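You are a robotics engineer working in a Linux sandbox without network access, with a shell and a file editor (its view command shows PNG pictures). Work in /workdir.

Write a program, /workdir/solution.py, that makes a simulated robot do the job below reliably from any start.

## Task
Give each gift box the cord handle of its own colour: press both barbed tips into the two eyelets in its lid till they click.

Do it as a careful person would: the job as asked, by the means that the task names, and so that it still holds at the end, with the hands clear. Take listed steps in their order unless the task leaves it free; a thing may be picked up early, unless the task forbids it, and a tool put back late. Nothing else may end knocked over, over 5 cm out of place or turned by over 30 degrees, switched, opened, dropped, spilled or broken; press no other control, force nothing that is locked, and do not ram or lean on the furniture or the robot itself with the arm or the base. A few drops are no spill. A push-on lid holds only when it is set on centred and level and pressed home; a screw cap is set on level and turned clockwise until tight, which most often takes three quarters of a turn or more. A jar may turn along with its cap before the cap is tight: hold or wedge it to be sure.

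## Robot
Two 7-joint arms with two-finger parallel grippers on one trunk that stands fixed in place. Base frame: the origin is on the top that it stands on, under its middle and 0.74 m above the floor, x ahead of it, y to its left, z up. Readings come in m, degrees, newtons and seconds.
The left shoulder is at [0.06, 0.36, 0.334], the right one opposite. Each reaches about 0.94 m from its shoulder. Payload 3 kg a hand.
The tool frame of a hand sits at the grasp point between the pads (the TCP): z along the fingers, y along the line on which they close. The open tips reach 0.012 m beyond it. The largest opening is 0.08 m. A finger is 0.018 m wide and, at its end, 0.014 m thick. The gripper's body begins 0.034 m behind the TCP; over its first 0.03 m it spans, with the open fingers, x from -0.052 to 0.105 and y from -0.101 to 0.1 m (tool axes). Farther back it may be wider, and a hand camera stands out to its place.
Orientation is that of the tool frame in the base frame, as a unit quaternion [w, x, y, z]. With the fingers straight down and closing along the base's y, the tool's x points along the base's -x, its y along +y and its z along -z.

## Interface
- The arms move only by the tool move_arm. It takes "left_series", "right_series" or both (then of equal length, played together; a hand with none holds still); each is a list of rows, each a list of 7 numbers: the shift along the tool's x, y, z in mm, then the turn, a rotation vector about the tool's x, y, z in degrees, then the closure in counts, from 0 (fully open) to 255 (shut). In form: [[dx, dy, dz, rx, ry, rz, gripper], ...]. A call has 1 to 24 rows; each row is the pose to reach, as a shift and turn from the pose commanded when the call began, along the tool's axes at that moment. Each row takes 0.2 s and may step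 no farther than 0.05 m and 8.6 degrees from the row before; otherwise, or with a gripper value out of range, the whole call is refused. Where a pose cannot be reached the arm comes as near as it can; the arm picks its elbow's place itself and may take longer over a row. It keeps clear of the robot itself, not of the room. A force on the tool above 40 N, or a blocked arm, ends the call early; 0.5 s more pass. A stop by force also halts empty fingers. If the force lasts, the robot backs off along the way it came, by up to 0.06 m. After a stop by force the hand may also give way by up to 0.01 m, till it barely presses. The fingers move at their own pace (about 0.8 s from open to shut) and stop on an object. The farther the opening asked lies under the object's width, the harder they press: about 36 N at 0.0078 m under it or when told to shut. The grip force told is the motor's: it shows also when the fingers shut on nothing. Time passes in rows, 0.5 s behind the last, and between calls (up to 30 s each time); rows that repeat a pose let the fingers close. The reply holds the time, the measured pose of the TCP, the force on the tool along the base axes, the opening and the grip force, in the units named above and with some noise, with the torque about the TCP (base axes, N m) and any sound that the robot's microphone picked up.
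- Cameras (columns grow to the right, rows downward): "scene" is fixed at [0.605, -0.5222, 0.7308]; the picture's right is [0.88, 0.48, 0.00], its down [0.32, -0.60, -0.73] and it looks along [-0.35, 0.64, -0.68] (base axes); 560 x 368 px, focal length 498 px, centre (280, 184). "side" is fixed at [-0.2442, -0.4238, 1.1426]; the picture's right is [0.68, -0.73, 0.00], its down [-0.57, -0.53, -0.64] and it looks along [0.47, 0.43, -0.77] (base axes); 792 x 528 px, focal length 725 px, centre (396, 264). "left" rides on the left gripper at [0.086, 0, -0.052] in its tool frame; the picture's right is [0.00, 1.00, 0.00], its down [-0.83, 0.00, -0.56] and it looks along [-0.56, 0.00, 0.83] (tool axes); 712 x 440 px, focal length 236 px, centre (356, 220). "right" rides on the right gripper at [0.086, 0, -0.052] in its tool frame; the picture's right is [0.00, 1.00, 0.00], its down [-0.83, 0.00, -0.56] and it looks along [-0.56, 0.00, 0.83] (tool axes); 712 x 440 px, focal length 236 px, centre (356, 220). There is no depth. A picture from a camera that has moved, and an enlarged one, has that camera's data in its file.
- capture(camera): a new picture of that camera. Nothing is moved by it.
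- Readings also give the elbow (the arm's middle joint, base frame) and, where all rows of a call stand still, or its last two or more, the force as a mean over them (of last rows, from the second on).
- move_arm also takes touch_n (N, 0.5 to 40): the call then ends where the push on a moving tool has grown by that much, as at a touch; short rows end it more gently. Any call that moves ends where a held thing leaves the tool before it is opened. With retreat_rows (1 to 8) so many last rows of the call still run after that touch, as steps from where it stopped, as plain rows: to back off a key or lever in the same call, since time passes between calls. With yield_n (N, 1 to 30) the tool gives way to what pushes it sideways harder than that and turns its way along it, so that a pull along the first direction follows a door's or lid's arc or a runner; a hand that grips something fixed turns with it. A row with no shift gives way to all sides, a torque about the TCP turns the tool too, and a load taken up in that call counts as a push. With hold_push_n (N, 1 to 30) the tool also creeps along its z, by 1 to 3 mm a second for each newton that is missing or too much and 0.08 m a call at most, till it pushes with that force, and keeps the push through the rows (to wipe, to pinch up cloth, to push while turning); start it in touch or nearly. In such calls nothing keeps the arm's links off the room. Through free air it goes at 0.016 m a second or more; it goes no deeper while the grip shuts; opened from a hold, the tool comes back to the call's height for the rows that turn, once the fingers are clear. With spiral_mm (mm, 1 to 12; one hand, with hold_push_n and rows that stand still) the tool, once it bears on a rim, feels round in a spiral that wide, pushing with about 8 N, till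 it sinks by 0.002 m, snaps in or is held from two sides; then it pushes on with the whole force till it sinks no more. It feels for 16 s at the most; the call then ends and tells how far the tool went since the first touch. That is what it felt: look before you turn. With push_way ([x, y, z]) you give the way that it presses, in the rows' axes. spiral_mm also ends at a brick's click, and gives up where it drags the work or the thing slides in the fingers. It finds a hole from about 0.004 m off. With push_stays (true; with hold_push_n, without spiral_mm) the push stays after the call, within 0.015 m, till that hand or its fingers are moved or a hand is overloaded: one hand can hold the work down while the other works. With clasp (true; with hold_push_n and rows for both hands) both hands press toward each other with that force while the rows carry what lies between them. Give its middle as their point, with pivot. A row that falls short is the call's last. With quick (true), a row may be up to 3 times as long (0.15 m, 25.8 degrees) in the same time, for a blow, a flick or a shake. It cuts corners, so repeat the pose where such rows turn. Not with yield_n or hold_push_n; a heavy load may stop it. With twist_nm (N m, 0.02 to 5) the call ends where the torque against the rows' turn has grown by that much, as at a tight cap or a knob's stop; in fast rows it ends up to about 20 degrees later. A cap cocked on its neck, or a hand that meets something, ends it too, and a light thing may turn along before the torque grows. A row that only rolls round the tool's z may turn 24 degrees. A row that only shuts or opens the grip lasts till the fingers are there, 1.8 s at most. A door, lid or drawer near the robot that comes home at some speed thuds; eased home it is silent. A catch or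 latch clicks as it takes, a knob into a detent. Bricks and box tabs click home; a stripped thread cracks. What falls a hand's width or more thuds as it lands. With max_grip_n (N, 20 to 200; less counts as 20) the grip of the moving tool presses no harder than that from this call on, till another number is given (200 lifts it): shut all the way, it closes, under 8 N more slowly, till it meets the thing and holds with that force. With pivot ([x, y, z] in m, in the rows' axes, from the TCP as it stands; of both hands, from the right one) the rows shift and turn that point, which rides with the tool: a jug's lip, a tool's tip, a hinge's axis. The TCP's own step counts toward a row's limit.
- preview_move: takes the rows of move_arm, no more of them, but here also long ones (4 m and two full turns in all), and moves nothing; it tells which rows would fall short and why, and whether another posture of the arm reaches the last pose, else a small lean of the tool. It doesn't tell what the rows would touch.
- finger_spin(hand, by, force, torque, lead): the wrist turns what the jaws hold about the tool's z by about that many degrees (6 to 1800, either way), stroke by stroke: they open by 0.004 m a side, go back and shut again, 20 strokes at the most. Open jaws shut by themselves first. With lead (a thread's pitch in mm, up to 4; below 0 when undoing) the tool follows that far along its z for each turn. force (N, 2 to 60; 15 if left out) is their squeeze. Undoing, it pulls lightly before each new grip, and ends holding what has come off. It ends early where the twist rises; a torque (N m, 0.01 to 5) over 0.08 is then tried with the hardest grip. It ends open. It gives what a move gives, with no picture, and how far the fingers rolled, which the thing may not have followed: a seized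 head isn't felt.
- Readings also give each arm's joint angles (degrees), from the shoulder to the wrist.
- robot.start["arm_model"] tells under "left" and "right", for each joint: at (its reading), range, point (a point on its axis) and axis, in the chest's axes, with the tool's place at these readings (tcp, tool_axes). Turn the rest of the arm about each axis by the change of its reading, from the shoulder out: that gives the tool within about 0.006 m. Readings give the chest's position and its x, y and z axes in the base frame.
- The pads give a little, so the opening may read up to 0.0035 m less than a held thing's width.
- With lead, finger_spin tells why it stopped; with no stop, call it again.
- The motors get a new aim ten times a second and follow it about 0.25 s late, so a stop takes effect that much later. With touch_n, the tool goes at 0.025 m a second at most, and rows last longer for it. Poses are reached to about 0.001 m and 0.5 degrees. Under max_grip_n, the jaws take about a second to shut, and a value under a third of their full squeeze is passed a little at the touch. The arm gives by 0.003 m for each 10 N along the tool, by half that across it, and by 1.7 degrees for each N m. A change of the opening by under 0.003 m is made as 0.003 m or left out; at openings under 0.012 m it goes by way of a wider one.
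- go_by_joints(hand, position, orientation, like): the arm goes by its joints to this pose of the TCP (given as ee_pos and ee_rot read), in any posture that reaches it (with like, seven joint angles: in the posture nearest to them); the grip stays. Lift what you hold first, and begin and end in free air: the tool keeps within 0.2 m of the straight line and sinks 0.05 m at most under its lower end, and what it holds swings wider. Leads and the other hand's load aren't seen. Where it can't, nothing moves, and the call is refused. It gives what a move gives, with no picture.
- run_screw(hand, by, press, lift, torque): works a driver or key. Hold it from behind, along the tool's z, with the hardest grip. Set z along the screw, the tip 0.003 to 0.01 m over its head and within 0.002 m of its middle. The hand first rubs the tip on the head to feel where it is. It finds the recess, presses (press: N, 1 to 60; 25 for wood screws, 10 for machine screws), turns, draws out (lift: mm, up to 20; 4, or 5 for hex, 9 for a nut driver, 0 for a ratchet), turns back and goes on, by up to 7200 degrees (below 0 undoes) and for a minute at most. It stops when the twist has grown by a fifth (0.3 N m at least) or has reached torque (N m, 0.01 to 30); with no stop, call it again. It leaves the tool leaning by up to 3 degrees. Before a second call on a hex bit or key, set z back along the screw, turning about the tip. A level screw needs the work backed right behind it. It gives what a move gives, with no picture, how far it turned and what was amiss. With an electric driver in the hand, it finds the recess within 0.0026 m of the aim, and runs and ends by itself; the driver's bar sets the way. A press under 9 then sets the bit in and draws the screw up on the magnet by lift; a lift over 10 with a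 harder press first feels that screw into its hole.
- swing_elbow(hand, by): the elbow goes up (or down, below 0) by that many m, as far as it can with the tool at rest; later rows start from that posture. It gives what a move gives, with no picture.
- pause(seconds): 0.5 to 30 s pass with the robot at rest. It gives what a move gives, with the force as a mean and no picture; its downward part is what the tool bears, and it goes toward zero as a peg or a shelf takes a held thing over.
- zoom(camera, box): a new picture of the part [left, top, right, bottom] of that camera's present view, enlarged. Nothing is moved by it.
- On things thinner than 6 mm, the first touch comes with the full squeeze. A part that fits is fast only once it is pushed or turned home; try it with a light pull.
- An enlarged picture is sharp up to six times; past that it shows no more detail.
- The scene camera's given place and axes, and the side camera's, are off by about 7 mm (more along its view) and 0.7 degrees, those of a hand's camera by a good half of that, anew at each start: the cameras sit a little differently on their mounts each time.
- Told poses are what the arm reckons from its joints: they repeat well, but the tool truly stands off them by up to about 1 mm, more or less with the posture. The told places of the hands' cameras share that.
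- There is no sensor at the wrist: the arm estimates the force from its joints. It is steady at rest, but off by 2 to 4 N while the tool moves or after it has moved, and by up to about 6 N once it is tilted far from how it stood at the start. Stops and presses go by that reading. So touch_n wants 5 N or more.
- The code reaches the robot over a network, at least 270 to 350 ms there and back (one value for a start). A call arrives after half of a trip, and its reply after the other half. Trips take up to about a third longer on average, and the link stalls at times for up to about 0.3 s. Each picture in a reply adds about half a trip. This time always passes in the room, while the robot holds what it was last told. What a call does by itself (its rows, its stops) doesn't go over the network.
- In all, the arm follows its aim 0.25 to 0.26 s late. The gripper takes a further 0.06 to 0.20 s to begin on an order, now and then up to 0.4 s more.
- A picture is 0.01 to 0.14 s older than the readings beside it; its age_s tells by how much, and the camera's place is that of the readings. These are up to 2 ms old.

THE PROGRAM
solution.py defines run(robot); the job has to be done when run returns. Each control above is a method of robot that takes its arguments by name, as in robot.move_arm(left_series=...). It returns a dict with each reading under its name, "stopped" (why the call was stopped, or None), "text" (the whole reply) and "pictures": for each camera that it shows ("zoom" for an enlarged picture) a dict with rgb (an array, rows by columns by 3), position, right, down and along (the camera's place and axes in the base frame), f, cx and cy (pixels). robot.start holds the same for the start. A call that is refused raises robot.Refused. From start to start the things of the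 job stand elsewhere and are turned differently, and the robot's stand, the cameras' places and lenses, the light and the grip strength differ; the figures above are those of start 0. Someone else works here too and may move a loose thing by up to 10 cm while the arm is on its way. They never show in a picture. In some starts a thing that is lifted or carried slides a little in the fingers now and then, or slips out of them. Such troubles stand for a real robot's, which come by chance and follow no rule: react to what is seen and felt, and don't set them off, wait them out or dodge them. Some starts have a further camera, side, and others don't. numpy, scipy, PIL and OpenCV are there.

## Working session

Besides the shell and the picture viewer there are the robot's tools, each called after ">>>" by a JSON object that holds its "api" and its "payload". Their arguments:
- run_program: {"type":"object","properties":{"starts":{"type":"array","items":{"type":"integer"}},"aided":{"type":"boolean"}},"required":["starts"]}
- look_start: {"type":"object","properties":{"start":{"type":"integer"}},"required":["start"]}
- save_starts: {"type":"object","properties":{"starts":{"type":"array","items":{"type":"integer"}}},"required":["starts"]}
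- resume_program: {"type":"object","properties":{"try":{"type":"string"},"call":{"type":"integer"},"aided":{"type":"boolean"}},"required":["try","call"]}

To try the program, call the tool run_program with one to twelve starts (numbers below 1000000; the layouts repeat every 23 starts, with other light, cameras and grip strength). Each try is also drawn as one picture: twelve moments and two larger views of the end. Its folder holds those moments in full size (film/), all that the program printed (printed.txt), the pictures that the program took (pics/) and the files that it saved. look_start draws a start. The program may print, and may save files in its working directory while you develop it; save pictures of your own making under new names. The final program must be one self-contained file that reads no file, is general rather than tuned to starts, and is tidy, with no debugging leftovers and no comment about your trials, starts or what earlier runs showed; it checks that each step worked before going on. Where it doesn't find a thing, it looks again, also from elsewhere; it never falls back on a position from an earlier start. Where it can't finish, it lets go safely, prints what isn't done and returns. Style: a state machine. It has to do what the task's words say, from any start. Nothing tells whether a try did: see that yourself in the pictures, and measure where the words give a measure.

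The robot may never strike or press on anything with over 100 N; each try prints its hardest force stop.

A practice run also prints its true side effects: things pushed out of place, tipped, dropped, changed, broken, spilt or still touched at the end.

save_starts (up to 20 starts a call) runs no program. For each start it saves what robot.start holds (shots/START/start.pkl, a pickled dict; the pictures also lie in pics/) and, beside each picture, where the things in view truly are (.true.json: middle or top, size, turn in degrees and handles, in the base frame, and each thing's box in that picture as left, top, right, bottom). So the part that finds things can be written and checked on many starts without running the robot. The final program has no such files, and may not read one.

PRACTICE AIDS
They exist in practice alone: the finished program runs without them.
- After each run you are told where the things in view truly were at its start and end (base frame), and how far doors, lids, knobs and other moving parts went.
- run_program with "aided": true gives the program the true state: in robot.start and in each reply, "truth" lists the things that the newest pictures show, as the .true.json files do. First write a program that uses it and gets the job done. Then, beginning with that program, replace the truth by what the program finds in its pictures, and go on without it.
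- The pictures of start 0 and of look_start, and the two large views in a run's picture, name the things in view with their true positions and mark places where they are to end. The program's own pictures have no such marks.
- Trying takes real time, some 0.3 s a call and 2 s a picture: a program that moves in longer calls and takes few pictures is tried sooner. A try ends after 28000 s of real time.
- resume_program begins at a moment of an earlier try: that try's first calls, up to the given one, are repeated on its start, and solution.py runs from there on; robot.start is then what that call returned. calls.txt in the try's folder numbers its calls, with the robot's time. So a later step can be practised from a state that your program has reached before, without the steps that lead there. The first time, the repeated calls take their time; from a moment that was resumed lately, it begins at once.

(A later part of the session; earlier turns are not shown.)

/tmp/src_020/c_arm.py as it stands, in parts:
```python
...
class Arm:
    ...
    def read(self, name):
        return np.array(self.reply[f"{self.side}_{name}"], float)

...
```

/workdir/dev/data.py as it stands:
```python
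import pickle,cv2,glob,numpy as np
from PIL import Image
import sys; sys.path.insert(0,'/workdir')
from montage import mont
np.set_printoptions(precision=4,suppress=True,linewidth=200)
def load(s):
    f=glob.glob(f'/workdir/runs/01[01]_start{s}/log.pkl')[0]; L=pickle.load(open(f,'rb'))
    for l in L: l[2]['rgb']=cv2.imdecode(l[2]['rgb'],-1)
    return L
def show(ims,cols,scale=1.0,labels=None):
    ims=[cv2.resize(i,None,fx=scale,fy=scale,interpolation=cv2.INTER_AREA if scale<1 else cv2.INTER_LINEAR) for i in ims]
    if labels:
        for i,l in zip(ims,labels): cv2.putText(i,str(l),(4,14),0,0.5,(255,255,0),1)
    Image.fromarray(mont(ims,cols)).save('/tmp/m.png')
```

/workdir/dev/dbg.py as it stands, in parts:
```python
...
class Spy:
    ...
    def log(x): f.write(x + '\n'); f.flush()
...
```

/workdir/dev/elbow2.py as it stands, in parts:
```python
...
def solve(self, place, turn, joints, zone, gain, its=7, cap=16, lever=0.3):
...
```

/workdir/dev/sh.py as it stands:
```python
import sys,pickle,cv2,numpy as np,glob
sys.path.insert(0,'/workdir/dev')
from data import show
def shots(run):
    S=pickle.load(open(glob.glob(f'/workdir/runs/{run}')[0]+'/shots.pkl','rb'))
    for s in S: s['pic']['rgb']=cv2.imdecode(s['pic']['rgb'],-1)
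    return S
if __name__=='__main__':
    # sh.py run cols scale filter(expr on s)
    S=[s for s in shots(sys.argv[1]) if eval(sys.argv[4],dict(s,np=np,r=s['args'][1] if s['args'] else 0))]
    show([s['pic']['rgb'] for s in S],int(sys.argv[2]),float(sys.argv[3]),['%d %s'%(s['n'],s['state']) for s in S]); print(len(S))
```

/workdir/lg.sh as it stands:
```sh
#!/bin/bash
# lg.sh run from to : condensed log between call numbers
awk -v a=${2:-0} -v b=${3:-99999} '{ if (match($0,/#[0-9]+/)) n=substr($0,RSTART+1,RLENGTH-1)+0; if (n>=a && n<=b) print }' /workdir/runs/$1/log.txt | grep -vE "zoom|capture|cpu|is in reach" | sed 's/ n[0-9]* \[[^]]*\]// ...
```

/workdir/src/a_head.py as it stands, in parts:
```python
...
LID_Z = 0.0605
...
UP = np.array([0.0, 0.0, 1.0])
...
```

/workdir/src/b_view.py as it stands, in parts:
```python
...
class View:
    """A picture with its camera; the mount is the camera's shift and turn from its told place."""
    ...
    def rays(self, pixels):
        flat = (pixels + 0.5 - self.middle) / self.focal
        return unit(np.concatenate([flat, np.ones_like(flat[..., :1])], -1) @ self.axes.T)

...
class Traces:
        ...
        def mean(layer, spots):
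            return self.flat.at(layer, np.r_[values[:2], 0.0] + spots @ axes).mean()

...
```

```bash
cd /workdir && cat > /tmp/t.py <<'E'
import sys; sys.path.insert(0,'/workdir/dev')
from align2 import *
np.set_printoptions(precision=2)
def tri(sg,sz):
    A=np.outer(UP,UP)/sz**2; b=A@(LID_Z*UP)
    for V,px,s in sg:
        r=V.rays(px); M=(np.eye(3)-np.outer(r,r))/s**2; A=A+M; b=b+M@V.origin
    return np.linalg.solve(A,b)
rows=[]
for r in R:
    for p in r['press']:
        if None in p['px']: continue
        m=p['mount']; side=p['turn'][:,1]; ahead=np.cross(side,UP)
        Vs=[(View(q[0],m),q[1]) for q in p['px']]
        ne=p['nose']-p['true_nose']
        o=[]
        for s1,s2,sz in((1,1e3,1e-3),(1e3,1,1e-3),(.3,.3,1),(.3,.3,3),(1,.3,1),(2,.3,1),(.6,.3,.6)):
            d=tri([(*Vs[0],s1/1000),(*Vs[1],s2/1000)],sz/1000)-p['eyelet']-ne; o+=[d@ahead*1000]
        rows.append((r['run'],p['n'],p['first'],np.array(o),ne@ahead*1000))
for first in(1,0):
    E=np.array([r[3] for r in rows if r[2]==first]); print(first,len(E),np.sqrt((E**2).mean(0)),np.percentile(np.abs(E),90,0))
for r in rows:
    if abs(r[3][0])>2.2: print(*r)
E
python /tmp/t.py
```

```text
1 72 [1.38 2.34 1.58 1.65 1.39 1.29 1.39] [1.8  4.03 1.74 1.82 1.69 1.79 1.7 ]
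0 50 [1.1  2.24 1.03 1.08 1.09 1.46 1.09] [1.73 3.86 1.61 1.59 1.63 2.17 1.64]
021_start34 48 True [ 7.6   0.74  9.93 10.63  7.83  4.77  7.79] 0.2399728170905812
021_start34 304 True [ -2.97 -10.94  -1.27  -1.01  -2.33  -4.69  -2.35] -0.5476205748460444
020_start31 324 False [2.45 5.11 1.54 1.29 2.22 3.33 2.26] 0.6602023367708032
020_start4 290 False [-3.32 -4.08 -2.97 -2.82 -3.35 -3.73 -3.34] 4.14165231175052
```

```bash
cd /workdir && cat > /tmp/t.py <<'E'
import sys; sys.path.insert(0,'/workdir/dev')
from align2 import *
np.set_printoptions(precision=1)
for r in R:
    print(r['run'],' '.join('%s%d%s'%(p['side'][0],p['n'],(p['nose']-p['true_nose'])*1000) for p in r['press']))
E
python /tmp/t.py; python dev/sh.py 021_start34 4 0.45 "n in (309,316,324,339,347,463,464,465,466,468,469,471,480,489,497)"
```

```text
021_start23 r50[-0.1 -0.1 -0.4] r89[0.5 0.1 0.7] l127[-1.  -0.6  0.2] r166[0.9 1.3 0.5] r213[-0.7  1.5 -0. ]
021_start24 l61[-1.9  0.4 -0.5] l99[-1.4  2.1 -0.8] l137[-1.   1.4 -0.1] l186[-0.5  1.   0.5] l224[-1.3  0.4  0.2] r286[0.8 0.  0.4]
021_start25 r48[-0.3 -0.3 -0.6] l91[-2.6 -0.1 -0.3] l132[-1.  -0.9 -0.7] l170[-1.1  0.3 -0.4] r210[-1.   0.3 -0.2] r248[ 0.3  0.4 -0.1]
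021_start26 l47[-0.4 -1.1 -0.7] r84[-0.   0.8  0.3] l122[-0.1 -0.7 -0.1] l161[-0.7 -0.1 -0.6] r200[-0.3  0.9  0.5] r237[-0.4  0.5 -0. ]
021_start27 r50[1.1 0.1 0.4] l88[0.2 0.6 0.2] l137[-0.3  0.9 -0.6] l185[ 0.  -0.1 -0.9] r227[-0.3  0.1  0.4] r265[ 0.2  0.6 -0.3]
021_start28 l47[ 0.1 -1.8 -0.6] l85[ 0.8 -1.  -0.3] r122[-0.2 -0.6 -0.2] l187[-0.6 -0.  -0.5] r260[-0.4  1.1 -0.4] r297[-0.1 -0.5  0.3]
021_start29 r49[0.7 0.3 0.1] r97[ 0.4 -0.2 -0. ] r134[ 0.1 -0.2 -0.6] l171[-0.   1.1  0.4] l208[-0.2  0.7  0.7] l245[-0.   0.9  0.2]
021_start30 r48[0.6 1.2 0.1] r96[ 0.8 -0.3  0.1] l135[ 0.7 -0.4 -0.4] r188[ 0.5  0.3 -0.3] r235[ 0.1  0.6 -0.3] l272[ 0.8 -0.8  0.6]
021_start32 r61[0.2 1.  0. ] l99[-0.5  0.8  0.5] l149[-0.9  1.3 -0.6] r186[0.7 1.  0.6] r222[ 0.9  0.7 -0. ] r258[ 0.1 -0.3 -0.1]
021_start33 l47[ 2.2 -0.4 -0.1] l96[ 0.3 -0.8 -0.4] l133[ 1.3  0.6 -0.7] r172[-0.   0.3  0.3] r209[ 1.  -0.8  0.2] r258[ 1.7 -1.8  0.4]
021_start34 r48[ 1.6 -0.3  0.1] l131[0.4 1.2 0.7] l180[ 0.5  0.7 -0.4] l216[-0.6  2.5 -0.7] l266[-0.1  1.  -0.5] r304[ 2.2 -1.9 -3.1] r372[ 1.2 -0.9  2.3] r466[ 1.8 -1.  -3.6]
021_start77 r50[ 1.   0.1 -0.1] r89[-0.2 -0.3  0.8] r169[0.7 1.  0.1] r245[0.4 1.9 0.6] r409[ 0.2 -0.2  0.6] r523[0.6 1.  0.3]
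020_start1 l61[ 0.2 -0.3 -0.7] l110[1.  1.8 0.3] l148[ 1.   1.5 -0. ] l196[-0.7  1.4 -0.4] l233[ 0.2 -0.2 -0.3] l270[ 0.3  2.4 -1. ]
020_start10 l47[ 0.5 -0.5  0.4] l83[-1.2 -0.3 -0.2] l119[-1.2  1.5 -0.4] l156[-1.1 -0.6 -0.1] r192[-0.2  0.7  0.7] l247[-0.4 -0.8  0.2]
020_start11 r48[-0.8 -0.8  0.4] l86[ 0.5 -0.  -0.3] l121[-0.   0.5 -0.7] l169[-0.1 -0.5 -0.3] r207[-0.1 -1.9  0.1] l246[ 0.4 -0.4 -0.9]
020_start2 r48[-0.1  0.7  0. ] l109[-0.8  0.2 -1. ] r153[-0.4 -0.4 -0. ] r190[-0.4 -0.5 -0.7] l226[ 0.5  0.6 -0.1] l263[ 1.3  0.1 -0.6]
020_start3 l47[-1.4  0.7  0.5] l82[-0.8  0.2  0.8] r118[1.8 0.9 0.1] l155[-0.6 -0.5 -0.2] r193[1.8 0.4 0.9] r230[0.3 0.2 1. ]
020_start31 r50[ 1.3 -0.1  0.1] l123[-1.  -0.3  0.2] r202[-0.3 -0.7 -0.8] r277[-0.   0.9 -0.7] r324[-0.1  1.5  1.1] r400[ 1.   0.9 -0.4]
020_start4 r50[-0.2  1.2  0.5] r87[-1.4 -0.9 -0. ] r124[-1.2 -0.5  0.5] l161[ 0.7  0.5 -0.1] l242[ 1.  -0.1 -0.5] l290[ 3.3 -2.5 -0.5]
020_start5 r50[-0.6  0.1 -0. ] r98[-0.3  0.2  0.1] l168[-0.2  0.8  0.6] l205[0.3 2.4 0.5] r297[ 0.  -0.2 -0. ] r333[ 0.8 -0.3  0.3]
020_start6 r49[-1.3  0.1  0.7] l86[-0.7 -0.3  0.3] l123[ 0.3 -1.1 -0.4] l159[ 0.2 -0.8  0.6] r196[-0.7  1.1  0.8] r231[-0.7 -0.4  0.7]
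020_start7 r59[-0.3  0.6  0.2] l97[-1.2 -0.7  0.7] l132[-0.6 -1.6  0.6] l179[-0.4 -0.5  0.5] r215[-0.6  0.5  0. ] l254[-0.9  0.  -0.3]
020_start8 r51[ 0.1 -0.2 -0.5] l93[-0.1 -0.4 -0.4] r212[ 0.1 -0.   0.1] r285[-0.6 -0.2 -0.5] r354[-1.4  0.6 -0.3] l405[-0.1 -0.5 -0.3]
020_start9 r50[-1.4 -0.9  0.6] l89[-0.   0.8 -0. ] r138[-0.1  0.1  0. ] l174[ 1.5  2.  -0.4] l221[-0.   1.6 -0.3] l268[-0.3  1.9  0.5]
13
```

View /tmp/m.png

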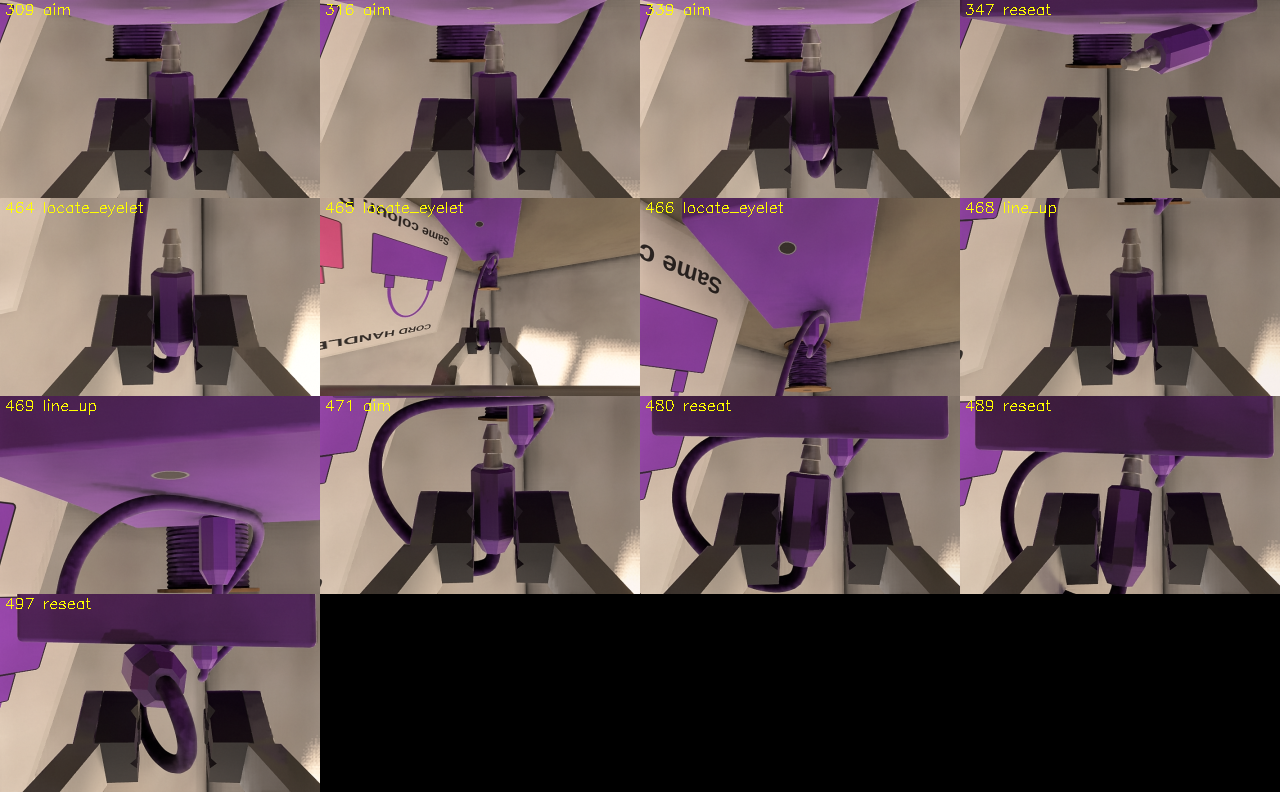

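```bash
cd /workdir && cat > dev/press2.py <<'E'
import sys,re,glob,numpy as np
np.set_printoptions(precision=1,suppress=True,linewidth=200)
rows=[]
for run in sys.argv[1:]:
    L=open(f'/workdir/runs/{run}/log.txt').read().split('\n'); on=False; z=0; prev=''; cur=''
    for l in L:
        if not l.startswith(' ') and l:
            if on: rows.append((run,n,prev,l.split()[0],np.array(o),click))
            prev,cur=cur,l.split()[0]
            on=l.startswith('press'); o=[(0,0)]; top=z; asked=0; click=False; k=0; n=l.split('#')[-1]; continue
        m=re.search(r'move_arm . n(\d+) \[([^\]]*)\] -> \[([^\]]*)\] F \[([^\]]*)\]',l)
        if m:
            z=float(m[3].split()[2])*1000
            if on and not click:
                r=np.array(m[2].split(),float)
                if r[2]>0 and r[0]>0:
                    asked+=(6,2,2,3,3,3,3,3)[k]; k+=1
                    if 'snap' in l: click=True
                    else: o.append((asked-(top-z),top-z))
for run,n,prev,nxt,o,click in rows:
    g=np.maximum.accumulate(o[:,0]); gone=o[:,1]
    # travel after give first exceeded 1 mm, measured from step ends
    i=np.argmax(g>1.0) if (g>1).any() else len(g)-1
    print('%s %s %s click=%d next=%s soft %.1f'%(run[4:],n,prev[:3],click,nxt[:3],gone[-1]-gone[i]),' '.join('%.1f:%.1f'%(b,a) for a,b in o[1:]))
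E
python dev/press2.py $(ls runs | grep ^02) > /tmp/p.txt; grep "click=1" /tmp/p.txt | grep " aim " | sort -k7 -n | head -12; echo; grep "click=0" /tmp/p.txt | sort -k7 -n | tail -42
```

```text
start3 123 aim click=1 next=let soft 0.0 6.0:0.0 7.2:0.8 9.3:0.7 11.1:1.9
start27 232 aim click=1 next=let soft 1.0 5.9:0.1 7.3:0.7 9.0:1.0 10.6:2.4 11.6:4.4
start28 302 aim click=1 next=let soft 1.3 6.2:-0.2 7.5:0.5 9.5:0.5 10.9:2.1 12.2:3.8
start9 94 aim click=1 next=let soft 1.3 6.1:-0.1 7.0:1.0 9.7:0.3 10.7:2.3 12.0:4.0
start32 191 aim click=1 next=let soft 1.4 6.1:-0.1 7.1:0.9 9.6:0.4 10.7:2.3 12.1:3.9
start6 54 aim click=1 next=let soft 1.4 6.5:-0.5 7.9:0.1 10.0:0.0 11.6:1.4 13.0:3.0
start77 94 aim click=1 next=let soft 1.4 5.1:0.9 7.1:0.9 9.6:0.4 11.0:2.0 12.4:3.6
start27 192 aim click=1 next=let soft 1.5 6.5:-0.5 8.3:-0.3 9.4:0.6 12.6:0.4 13.6:2.4 15.1:3.9
start34 136 aim click=1 next=let soft 1.5 6.2:-0.2 7.2:0.8 9.7:0.3 10.6:2.4 12.1:3.9
start30 240 aim click=1 next=let soft 1.6 5.8:0.2 7.7:0.3 9.9:0.1 11.2:1.8 12.8:3.2
start25 53 aim click=1 next=let soft 1.7 6.2:-0.2 7.3:0.7 9.7:0.3 11.1:1.9 12.8:3.2
start25 96 aim click=1 next=let soft 2.3 6.5:-0.5 7.7:0.3 9.0:1.0 11.4:1.6 12.7:3.3 13.7:5.3

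start7 259 aim click=0 next=aim soft 0.0 4.6:1.4 4.6:3.4
start7 286 aim click=0 next=aim soft 0.0 4.8:1.2 4.8:3.2
start77 174 aim click=0 next=aim soft 0.0 1.4:4.6
start77 178 aim click=0 next=aim soft 0.0 0.0:6.0
start77 182 aim click=0 next=aim soft 0.0 -0.1:6.1
start77 186 aim click=0 next=aim soft 0.0 4.1:1.9 4.1:3.9
start77 191 aim click=0 next=aim soft 0.0 3.8:2.2 3.8:4.2
start77 202 aim click=0 next=aim soft 0.0 0.2:5.8
start77 212 aim click=0 next=put soft 0.0 0.9:5.1
start24 229 aim click=0 next=aim soft 0.1 5.1:0.9 5.2:2.8 5.3:4.7
start34 332 aim click=0 next=aim soft 0.1 6.3:-0.3 6.7:1.3 6.8:3.2 6.8:6.2
start34 491 res click=0 next=res soft 0.1 0.3:5.7 0.3:7.7 0.4:9.6
start34 53 aim click=0 next=aim soft 0.1 5.2:0.8 5.5:2.5 5.6:4.4
start34 65 aim click=0 next=aim soft 0.1 5.6:0.4 5.8:2.2 5.9:4.1
start34 83 aim click=0 next=aim soft 0.1 4.6:1.4 4.7:3.3
start34 88 aim click=0 next=aim soft 0.1 4.7:1.3 4.8:3.2
start4 181 aim click=0 next=aim soft 0.1 4.9:1.1 4.9:3.1 5.0:5.0
start4 187 aim click=0 next=aim soft 0.1 5.4:0.6 5.4:2.6 5.5:4.5
start5 108 aim click=0 next=aim soft 0.1 5.8:0.2 5.9:2.1 6.0:4.0
start5 114 aim click=0 next=aim soft 0.1 4.6:1.4 4.7:3.3
start5 125 aim click=0 next=aim soft 0.1 6.1:-0.1 6.2:1.8 6.3:3.7
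start5 131 aim click=0 next=aim soft 0.1 5.4:0.6 5.7:2.3 5.8:4.2
start7 264 aim click=0 next=aim soft 0.1 5.1:0.9 5.1:2.9 5.2:4.8
start7 270 aim click=0 next=aim soft 0.1 4.7:1.3 4.8:3.2
start7 275 aim click=0 next=aim soft 0.1 4.6:1.4 4.7:3.3
start7 280 aim click=0 next=aim soft 0.1 4.9:1.1 5.0:3.0 5.0:5.0
start77 206 aim click=0 next=aim soft 0.1 5.2:0.8 5.2:2.8 5.3:4.7
start34 482 res click=0 next=res soft 0.2 1.5:4.5 1.6:6.4 1.6:8.4 1.7:11.3
start34 77 aim click=0 next=aim soft 0.2 5.1:0.9 5.2:2.8 5.4:4.6
start5 103 aim click=0 next=aim soft 0.2 4.6:1.4 4.8:3.2
start34 471 aim click=0 next=res soft 0.3 6.2:-0.2 8.2:-0.2 8.4:1.6 8.5:4.5 8.6:7.4 8.7:10.3
start7 291 aim click=0 next=aim soft 0.3 4.7:1.3 4.9:3.1 5.0:5.0
start34 93 aim click=0 next=aim soft 0.4 4.7:1.3 4.9:3.1 5.1:4.9
start10 209 res click=0 next=res soft 0.7 0.5:5.5 0.9:7.1 1.2:8.8
start8 302 res click=0 next=res soft 0.9 0.6:5.4 0.8:7.2 1.5:8.5
start77 196 aim click=0 next=aim soft 1.6 5.0:1.0 5.1:2.9 6.7:3.3
start10 197 aim click=0 next=res soft 4.4 6.3:-0.3 7.5:0.5 8.3:1.7 10.7:2.3 11.6:4.4 12.2:6.8 12.7:9.3
start31 329 aim click=0 next=res soft 4.6 5.6:0.4 6.8:1.2 8.7:1.3 9.9:3.1 10.9:5.1 11.4:7.6
start3 235 aim click=0 next=res soft 5.5 5.9:0.1 6.3:1.7 8.0:2.0 10.3:2.7 10.8:5.2 11.5:7.5 11.8:10.2
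start8 290 aim click=0 next=res soft 5.9 5.7:0.3 6.7:1.3 7.7:2.3 10.7:2.3 11.5:4.5 12.2:6.8 12.6:9.4
start2 114 aim click=0 next=res soft 7.7 6.3:-0.3 6.6:1.4 7.1:2.9 11.4:1.6 12.3:3.7 13.1:5.9 14.3:7.7
start24 291 aim click=0 next=res soft 9.3 4.9:1.1 6.6:1.4 7.3:2.7 9.8:3.2 11.4:4.6 14.0:5.0 14.2:7.8
```

```bash
cd /workdir && ./lg.sh 021_start77 160 222 150; python dev/sh.py 021_start77 4 0.45 "166<n<214"
```

```text
 hold [16.9673 0.675 29.4995] 43.1 -> [16.9632 0.7125 29.4947] 43.1
 #161 239.9 go_by_joints r -> [0.1763 0.1215 0.3535] F [-1. -1.5 -0.1] w 0.0108 q [ 38. -2. 34. 116. 14. 80. 25.]
 #162 241.8 go_by_joints r -> [0.1713 0.1643 0.3467] F [ 1.5 -0.5 -4.2] w 0.0108 q [ 11. 7. 70. 112. -9. 75. 1.]
 #163 243.9 go_by_joints r -> [0.1672 0.2058 0.3201] F [ 1.4 -2.2 -1.3] w 0.0108 q [ -5. 37. 92. 119. -35. 57. -23.]
 plan right hue -79 cost 6.8 first [ 0.167 0.206 0.32 125. 11.929] last [ 0.314 0.172 0.147 50. 46.929] about 0
locate_eyelet @243.9 #164
 hold [16.9632 0.7125 29.4947] 43.1 -> [16.4198 -0.0375 28.8493] 43.1
 #167 247.4 move_arm r -> [0.1667 0.206 0.2449] F [ 0.3 -1.7 -0.9] w 0.0108 q [ -2. 40. 82. 126. -41. 43. -22.]
 #168 249.3 move_arm r -> [0.2231 0.2059 0.1704] F [ 1.7 -0.3 -1. ] w 0.0108 q [ 15. 30. 50. 132. -56. 3. 16.]
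 #170 253.1 move_arm r -> [0.3423 0.2085 0.1186] F [ 0.9 -0.6 2. ] w 0.0108 q [103. 42. -40. 131. -8. -29. 39.]
 boxes -79 [0.3525 0.251 ] 84.4 [0 0] m1; -22 [0.3451 0.0854] 90.3 [0 0] m0; 130 [ 0.3286 -0.0542] 93.7 [1 1] m0
line_up @253.1 #170
 hold [16.4198 -0.0375 28.8493] 43.1 -> [14.9767 0.1941 30.2969] 41.5
 boxes -79 [0.3526 0.2509] 84.4 [0 0] m1; -22 [0.3451 0.0854] 90.3 [0 0] m0; 130 [ 0.3286 -0.0542] 93.7 [1 1] m0
aim @253.1 #172
 #173 256.6 move_arm r -> [0.3416 0.2048 0.0968] F [ 1.5 0.3 -0.6] w 0.0108 q [100. 45. -35. 130. -0. -33. 33.]
 hold [14.9767 0.1941 30.2969] 41.5 -> [15.1967 0.4266 30.561 ] 41.5
press @256.6 #174
 #175 258.7 move_arm r -> [0.3415 0.2051 0.0954] F [ 1.4 -1. 0.3] w 0.0108 q [101. 46. -38. 130. -2. -33. 37.]
 #176 259.9 move_arm r -> [0.3412 0.2051 0.101 ] F [ 0.5 -1.8 0.2] w 0.0108 q [102. 45. -38. 130. -3. -32. 36.]
aim @259.9 #176
 #177 261.0 move_arm r -> [0.3396 0.2038 0.0979] F [ 1.1 -1.8 -0.1] w 0.0108 q [101. 45. -38. 130. -3. -32. 36.]
 hold [15.1967 0.4266 30.561 ] 41.5 -> [15.1445 0.8316 30.4987] 41.5
press @261.0 #178
 #179 263.1 move_arm r -> [0.3396 0.2038 0.0979] F [ 1. -1.9 -0.1] w 0.0108 q [101. 45. -38. 130. -3. -32. 36.]
 #180 264.3 move_arm r -> [0.3396 0.2036 0.1039] F [ 0.7 -1.4 -0.7] w 0.0108 q [102. 44. -38. 131. -3. -32. 36.]
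aim @264.3 #180
 #181 265.3 move_arm r -> [0.3431 0.2074 0.0966] F [-0.3 0.9 1.3] w 0.0108 q [101. 46. -38. 129. -2. -33. 36.]
 hold [15.1445 0.8316 30.4987] 41.5 -> [15.2728 0.3141 30.6521] 41.5
press @265.3 #182
 #183 267.4 move_arm r -> [0.3431 0.2072 0.0967] F [-0.5 1. 1.3] w 0.0108 q [101. 46. -38. 130. -2. -33. 36.]
 #184 268.6 move_arm r -> [0.3429 0.2073 0.1024] F [-1.3 0.3 1.9] w 0.0108 q [102. 45. -38. 130. -2. -32. 36.]
aim @268.6 #184
 #185 269.6 move_arm r -> [0.3394 0.2032 0.0981] F [ 2.1 -0.8 0.8] w 0.0108 q [102. 46. -38. 131. -1. -33. 36.]
 hold [15.2728 0.3141 30.6521] 41.5 -> [15.104 0.1341 30.4511] 41.5
press @269.6 #186
 #187 272.1 move_arm r -> [0.3395 0.2034 0.094 ] F [ 2.2 -1.3 1.7] w 0.0108 q [102. 46. -37. 130. -2. -32. 36.]
 #188 273.1 move_arm r -> [0.3395 0.2034 0.094 ] F [ 2. -1.2 1.7] w 0.0108 q [102. 46. -37. 130. -2. -32. 36.]
 #189 274.3 move_arm r -> [0.3395 0.203 0.1022] F [ 0.7 -1.8 1.8] w 0.0108 q [102. 44. -38. 131. -2. -32. 35.]
aim @274.3 #189
 #190 275.3 move_arm r -> [0.3435 0.2089 0.0957] F [ 0.2 -0.8 -0.6] w 0.0108 q [100. 46. -36. 129. -3. -33. 36.]
 hold [15.104 0.1341 30.4511] 41.5 -> [15.116 0.3666 30.4655] 41.5
press @275.3 #191
 #192 277.8 move_arm r -> [0.3431 0.2097 0.0919] F [1.1 0.7 1.9] w 0.0108 q [102. 48. -38. 129. -4. -33. 38.]
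 #193 278.8 move_arm r -> [0.3432 0.2096 0.0919] F [0.8 0.9 2.3] w 0.0108 q [102. 48. -38. 129. -4. -33. 38.]
 #194 280.0 move_arm r -> [0.3436 0.2092 0.1005] F [ 1.5 -2.9 1.5] w 0.0108 q [102. 46. -39. 129. -4. -32. 38.]
aim @280.0 #194
 #195 281.0 move_arm r -> [0.3386 0.206 0.0965] F [-0.1 -2.1 -0.5] w 0.0108 q [102. 46. -38. 130. -3. -33. 38.]
 hold [15.116 0.3666 30.4655] 41.5 -> [15.2443 0.2016 30.6189] 41.5
press @281.0 #196
 #197 283.2 move_arm r -> [0.3387 0.2059 0.0915] F [ 0.9 -1.1 2.4] w 0.0108 q [102. 47. -38. 130. -3. -33. 38.]
 #198 284.4 move_arm r -> [0.3387 0.2059 0.0914] F [ 0.9 -1.7 6. ] w 0.0108 q [102. 47. -38. 130. -3. -33. 38.]
 #199 285.6 move_arm r -> [0.3395 0.2057 0.0898] F [ 4.9 -2.1 5.3] w 0.0108 q [101. 47. -36. 130. -0. -33. 35.]
 #200 286.8 move_arm r -> [0.3386 0.2064 0.0976] F [ 1.1 -2. 1.5] w 0.0108 q [101. 45. -37. 130. -1. -32. 34.]
aim @286.8 #200
 #201 287.9 move_arm r -> [0.3431 0.2049 0.0978] F [ 2.3 -2.5 0.3] w 0.0108 q [101. 46. -37. 130. -2. -33. 36.]
 hold [15.2443 0.2016 30.6189] 41.5 -> [14.9711 -0.3984 30.2934] 41.5
press @287.9 #202
 #203 290.1 move_arm r -> [0.3431 0.2049 0.0976] F [ 2.3 -2.4 0.1] w 0.0108 q [101. 46. -37. 130. -2. -33. 36.]
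 #204 291.3 move_arm r -> [0.343 0.2047 0.1037] F [ 3.2 -2.7 1.5] w 0.0108 q [101. 45. -38. 130. -2. -32. 36.]
aim @291.3 #204
 #205 292.3 move_arm r -> [0.34 0.2082 0.0963] F [ 0.8 -1.4 1.3] w 0.0108 q [101. 46. -37. 130. -2. -33. 36.]
 hold [14.9711 -0.3984 30.2934] 41.5 -> [14.8952 -0.4959 30.2021] 41.5
press @292.3 #206
 #207 294.6 move_arm r -> [0.3402 0.2078 0.0911] F [ 1.1 -1.7 3.2] w 0.0108 q [ 99. 46. -35. 129. 0. -33. 33.]
 #208 295.8 move_arm r -> [0.3403 0.2082 0.0911] F [ 0.9 -4.4 6.2] w 0.0108 q [100. 46. -35. 129. 0. -33. 33.]
 #209 297.0 move_arm r -> [0.3404 0.2082 0.091 ] F [ 0.9 -4. 8.3] w 0.0108 q [ 98. 46. -33. 129. 2. -33. 30.]
 #210 298.2 move_arm r -> [0.3403 0.2079 0.0977] F [ 0.6 0.6 -1. ] w 0.0111 q [ 98. 44. -33. 130. 2. -32. 30.]
aim @298.2 #210
 #211 299.2 move_arm r -> [0.3405 0.2042 0.0962] F [ 2. -1.7 1.8] w 0.0111 q [ 99. 45. -34. 130. 2. -33. 32.]
 hold [14.8952 -0.4959 30.2021] 41.5 -> [14.5956 -0.5034 29.8416] 41.5
press @299.2 #212
 #213 301.4 move_arm r -> [0.3408 0.2043 0.0953] F [ 1.4 -0.6 1.7] w 0.0111 q [ 99. 45. -34. 130. 2. -33. 32.]
 #214 302.5 move_arm r -> [0.3405 0.2045 0.1009] F [ 1.7 -1.8 -0.5] w 0.0111 q [ 99. 44. -34. 130. 2. -32. 31.]
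put_away @302.5 #214
 #215 304.7 move_arm r -> [0.3404 0.205 0.3404] F [ 1.8 -0.7 0.2] w 0.0108 q [142. 16. -78. 134. 10. -4. 12.]
 #216 308.4 go_by_joints r -> [0.3085 0.211 0.3501] F [ 0.8 -0.5 -2. ] w 0.0108 q [115. 9. -54. 112. 26. 52. 29.]
 #217 310.6 go_by_joints r -> [0.2758 0.2178 0.3195] F [ 1. 0.4 -1.5] w 0.0108 q [ 75. 27. -21. 86. 42. 96. 48.]
 #219 314.6 move_arm r -> [0.1796 0.0791 0.045 ] F [ 1.4 0.2 -0.5] w 0.0108 q [ 80. 29. -16. 128. 54. 60. 21.]
 #220 316.4 move_arm r -> [0.1793 0.0811 0.0203] F [ 1.6 -1.3 -1.5] w 0.0108 q [ 79. 33. -15. 126. 56. 59. 19.]
let_go @316.4 #220
 #221 318.2 move_arm r -> [0.1793 0.0811 0.0204] F [ 1.8 -1.2 -1.5] w 0.0278 q [ 79. 33. -15. 126. 56. 59. 19.]
 #222 320.2 move_arm r -> [0.2181 0.0807 0.0899] F [ 0.2 -1.1 -1.4] w 0.0278 q [ 77. 25. -18. 126. 47. 65. 25.]
12
```

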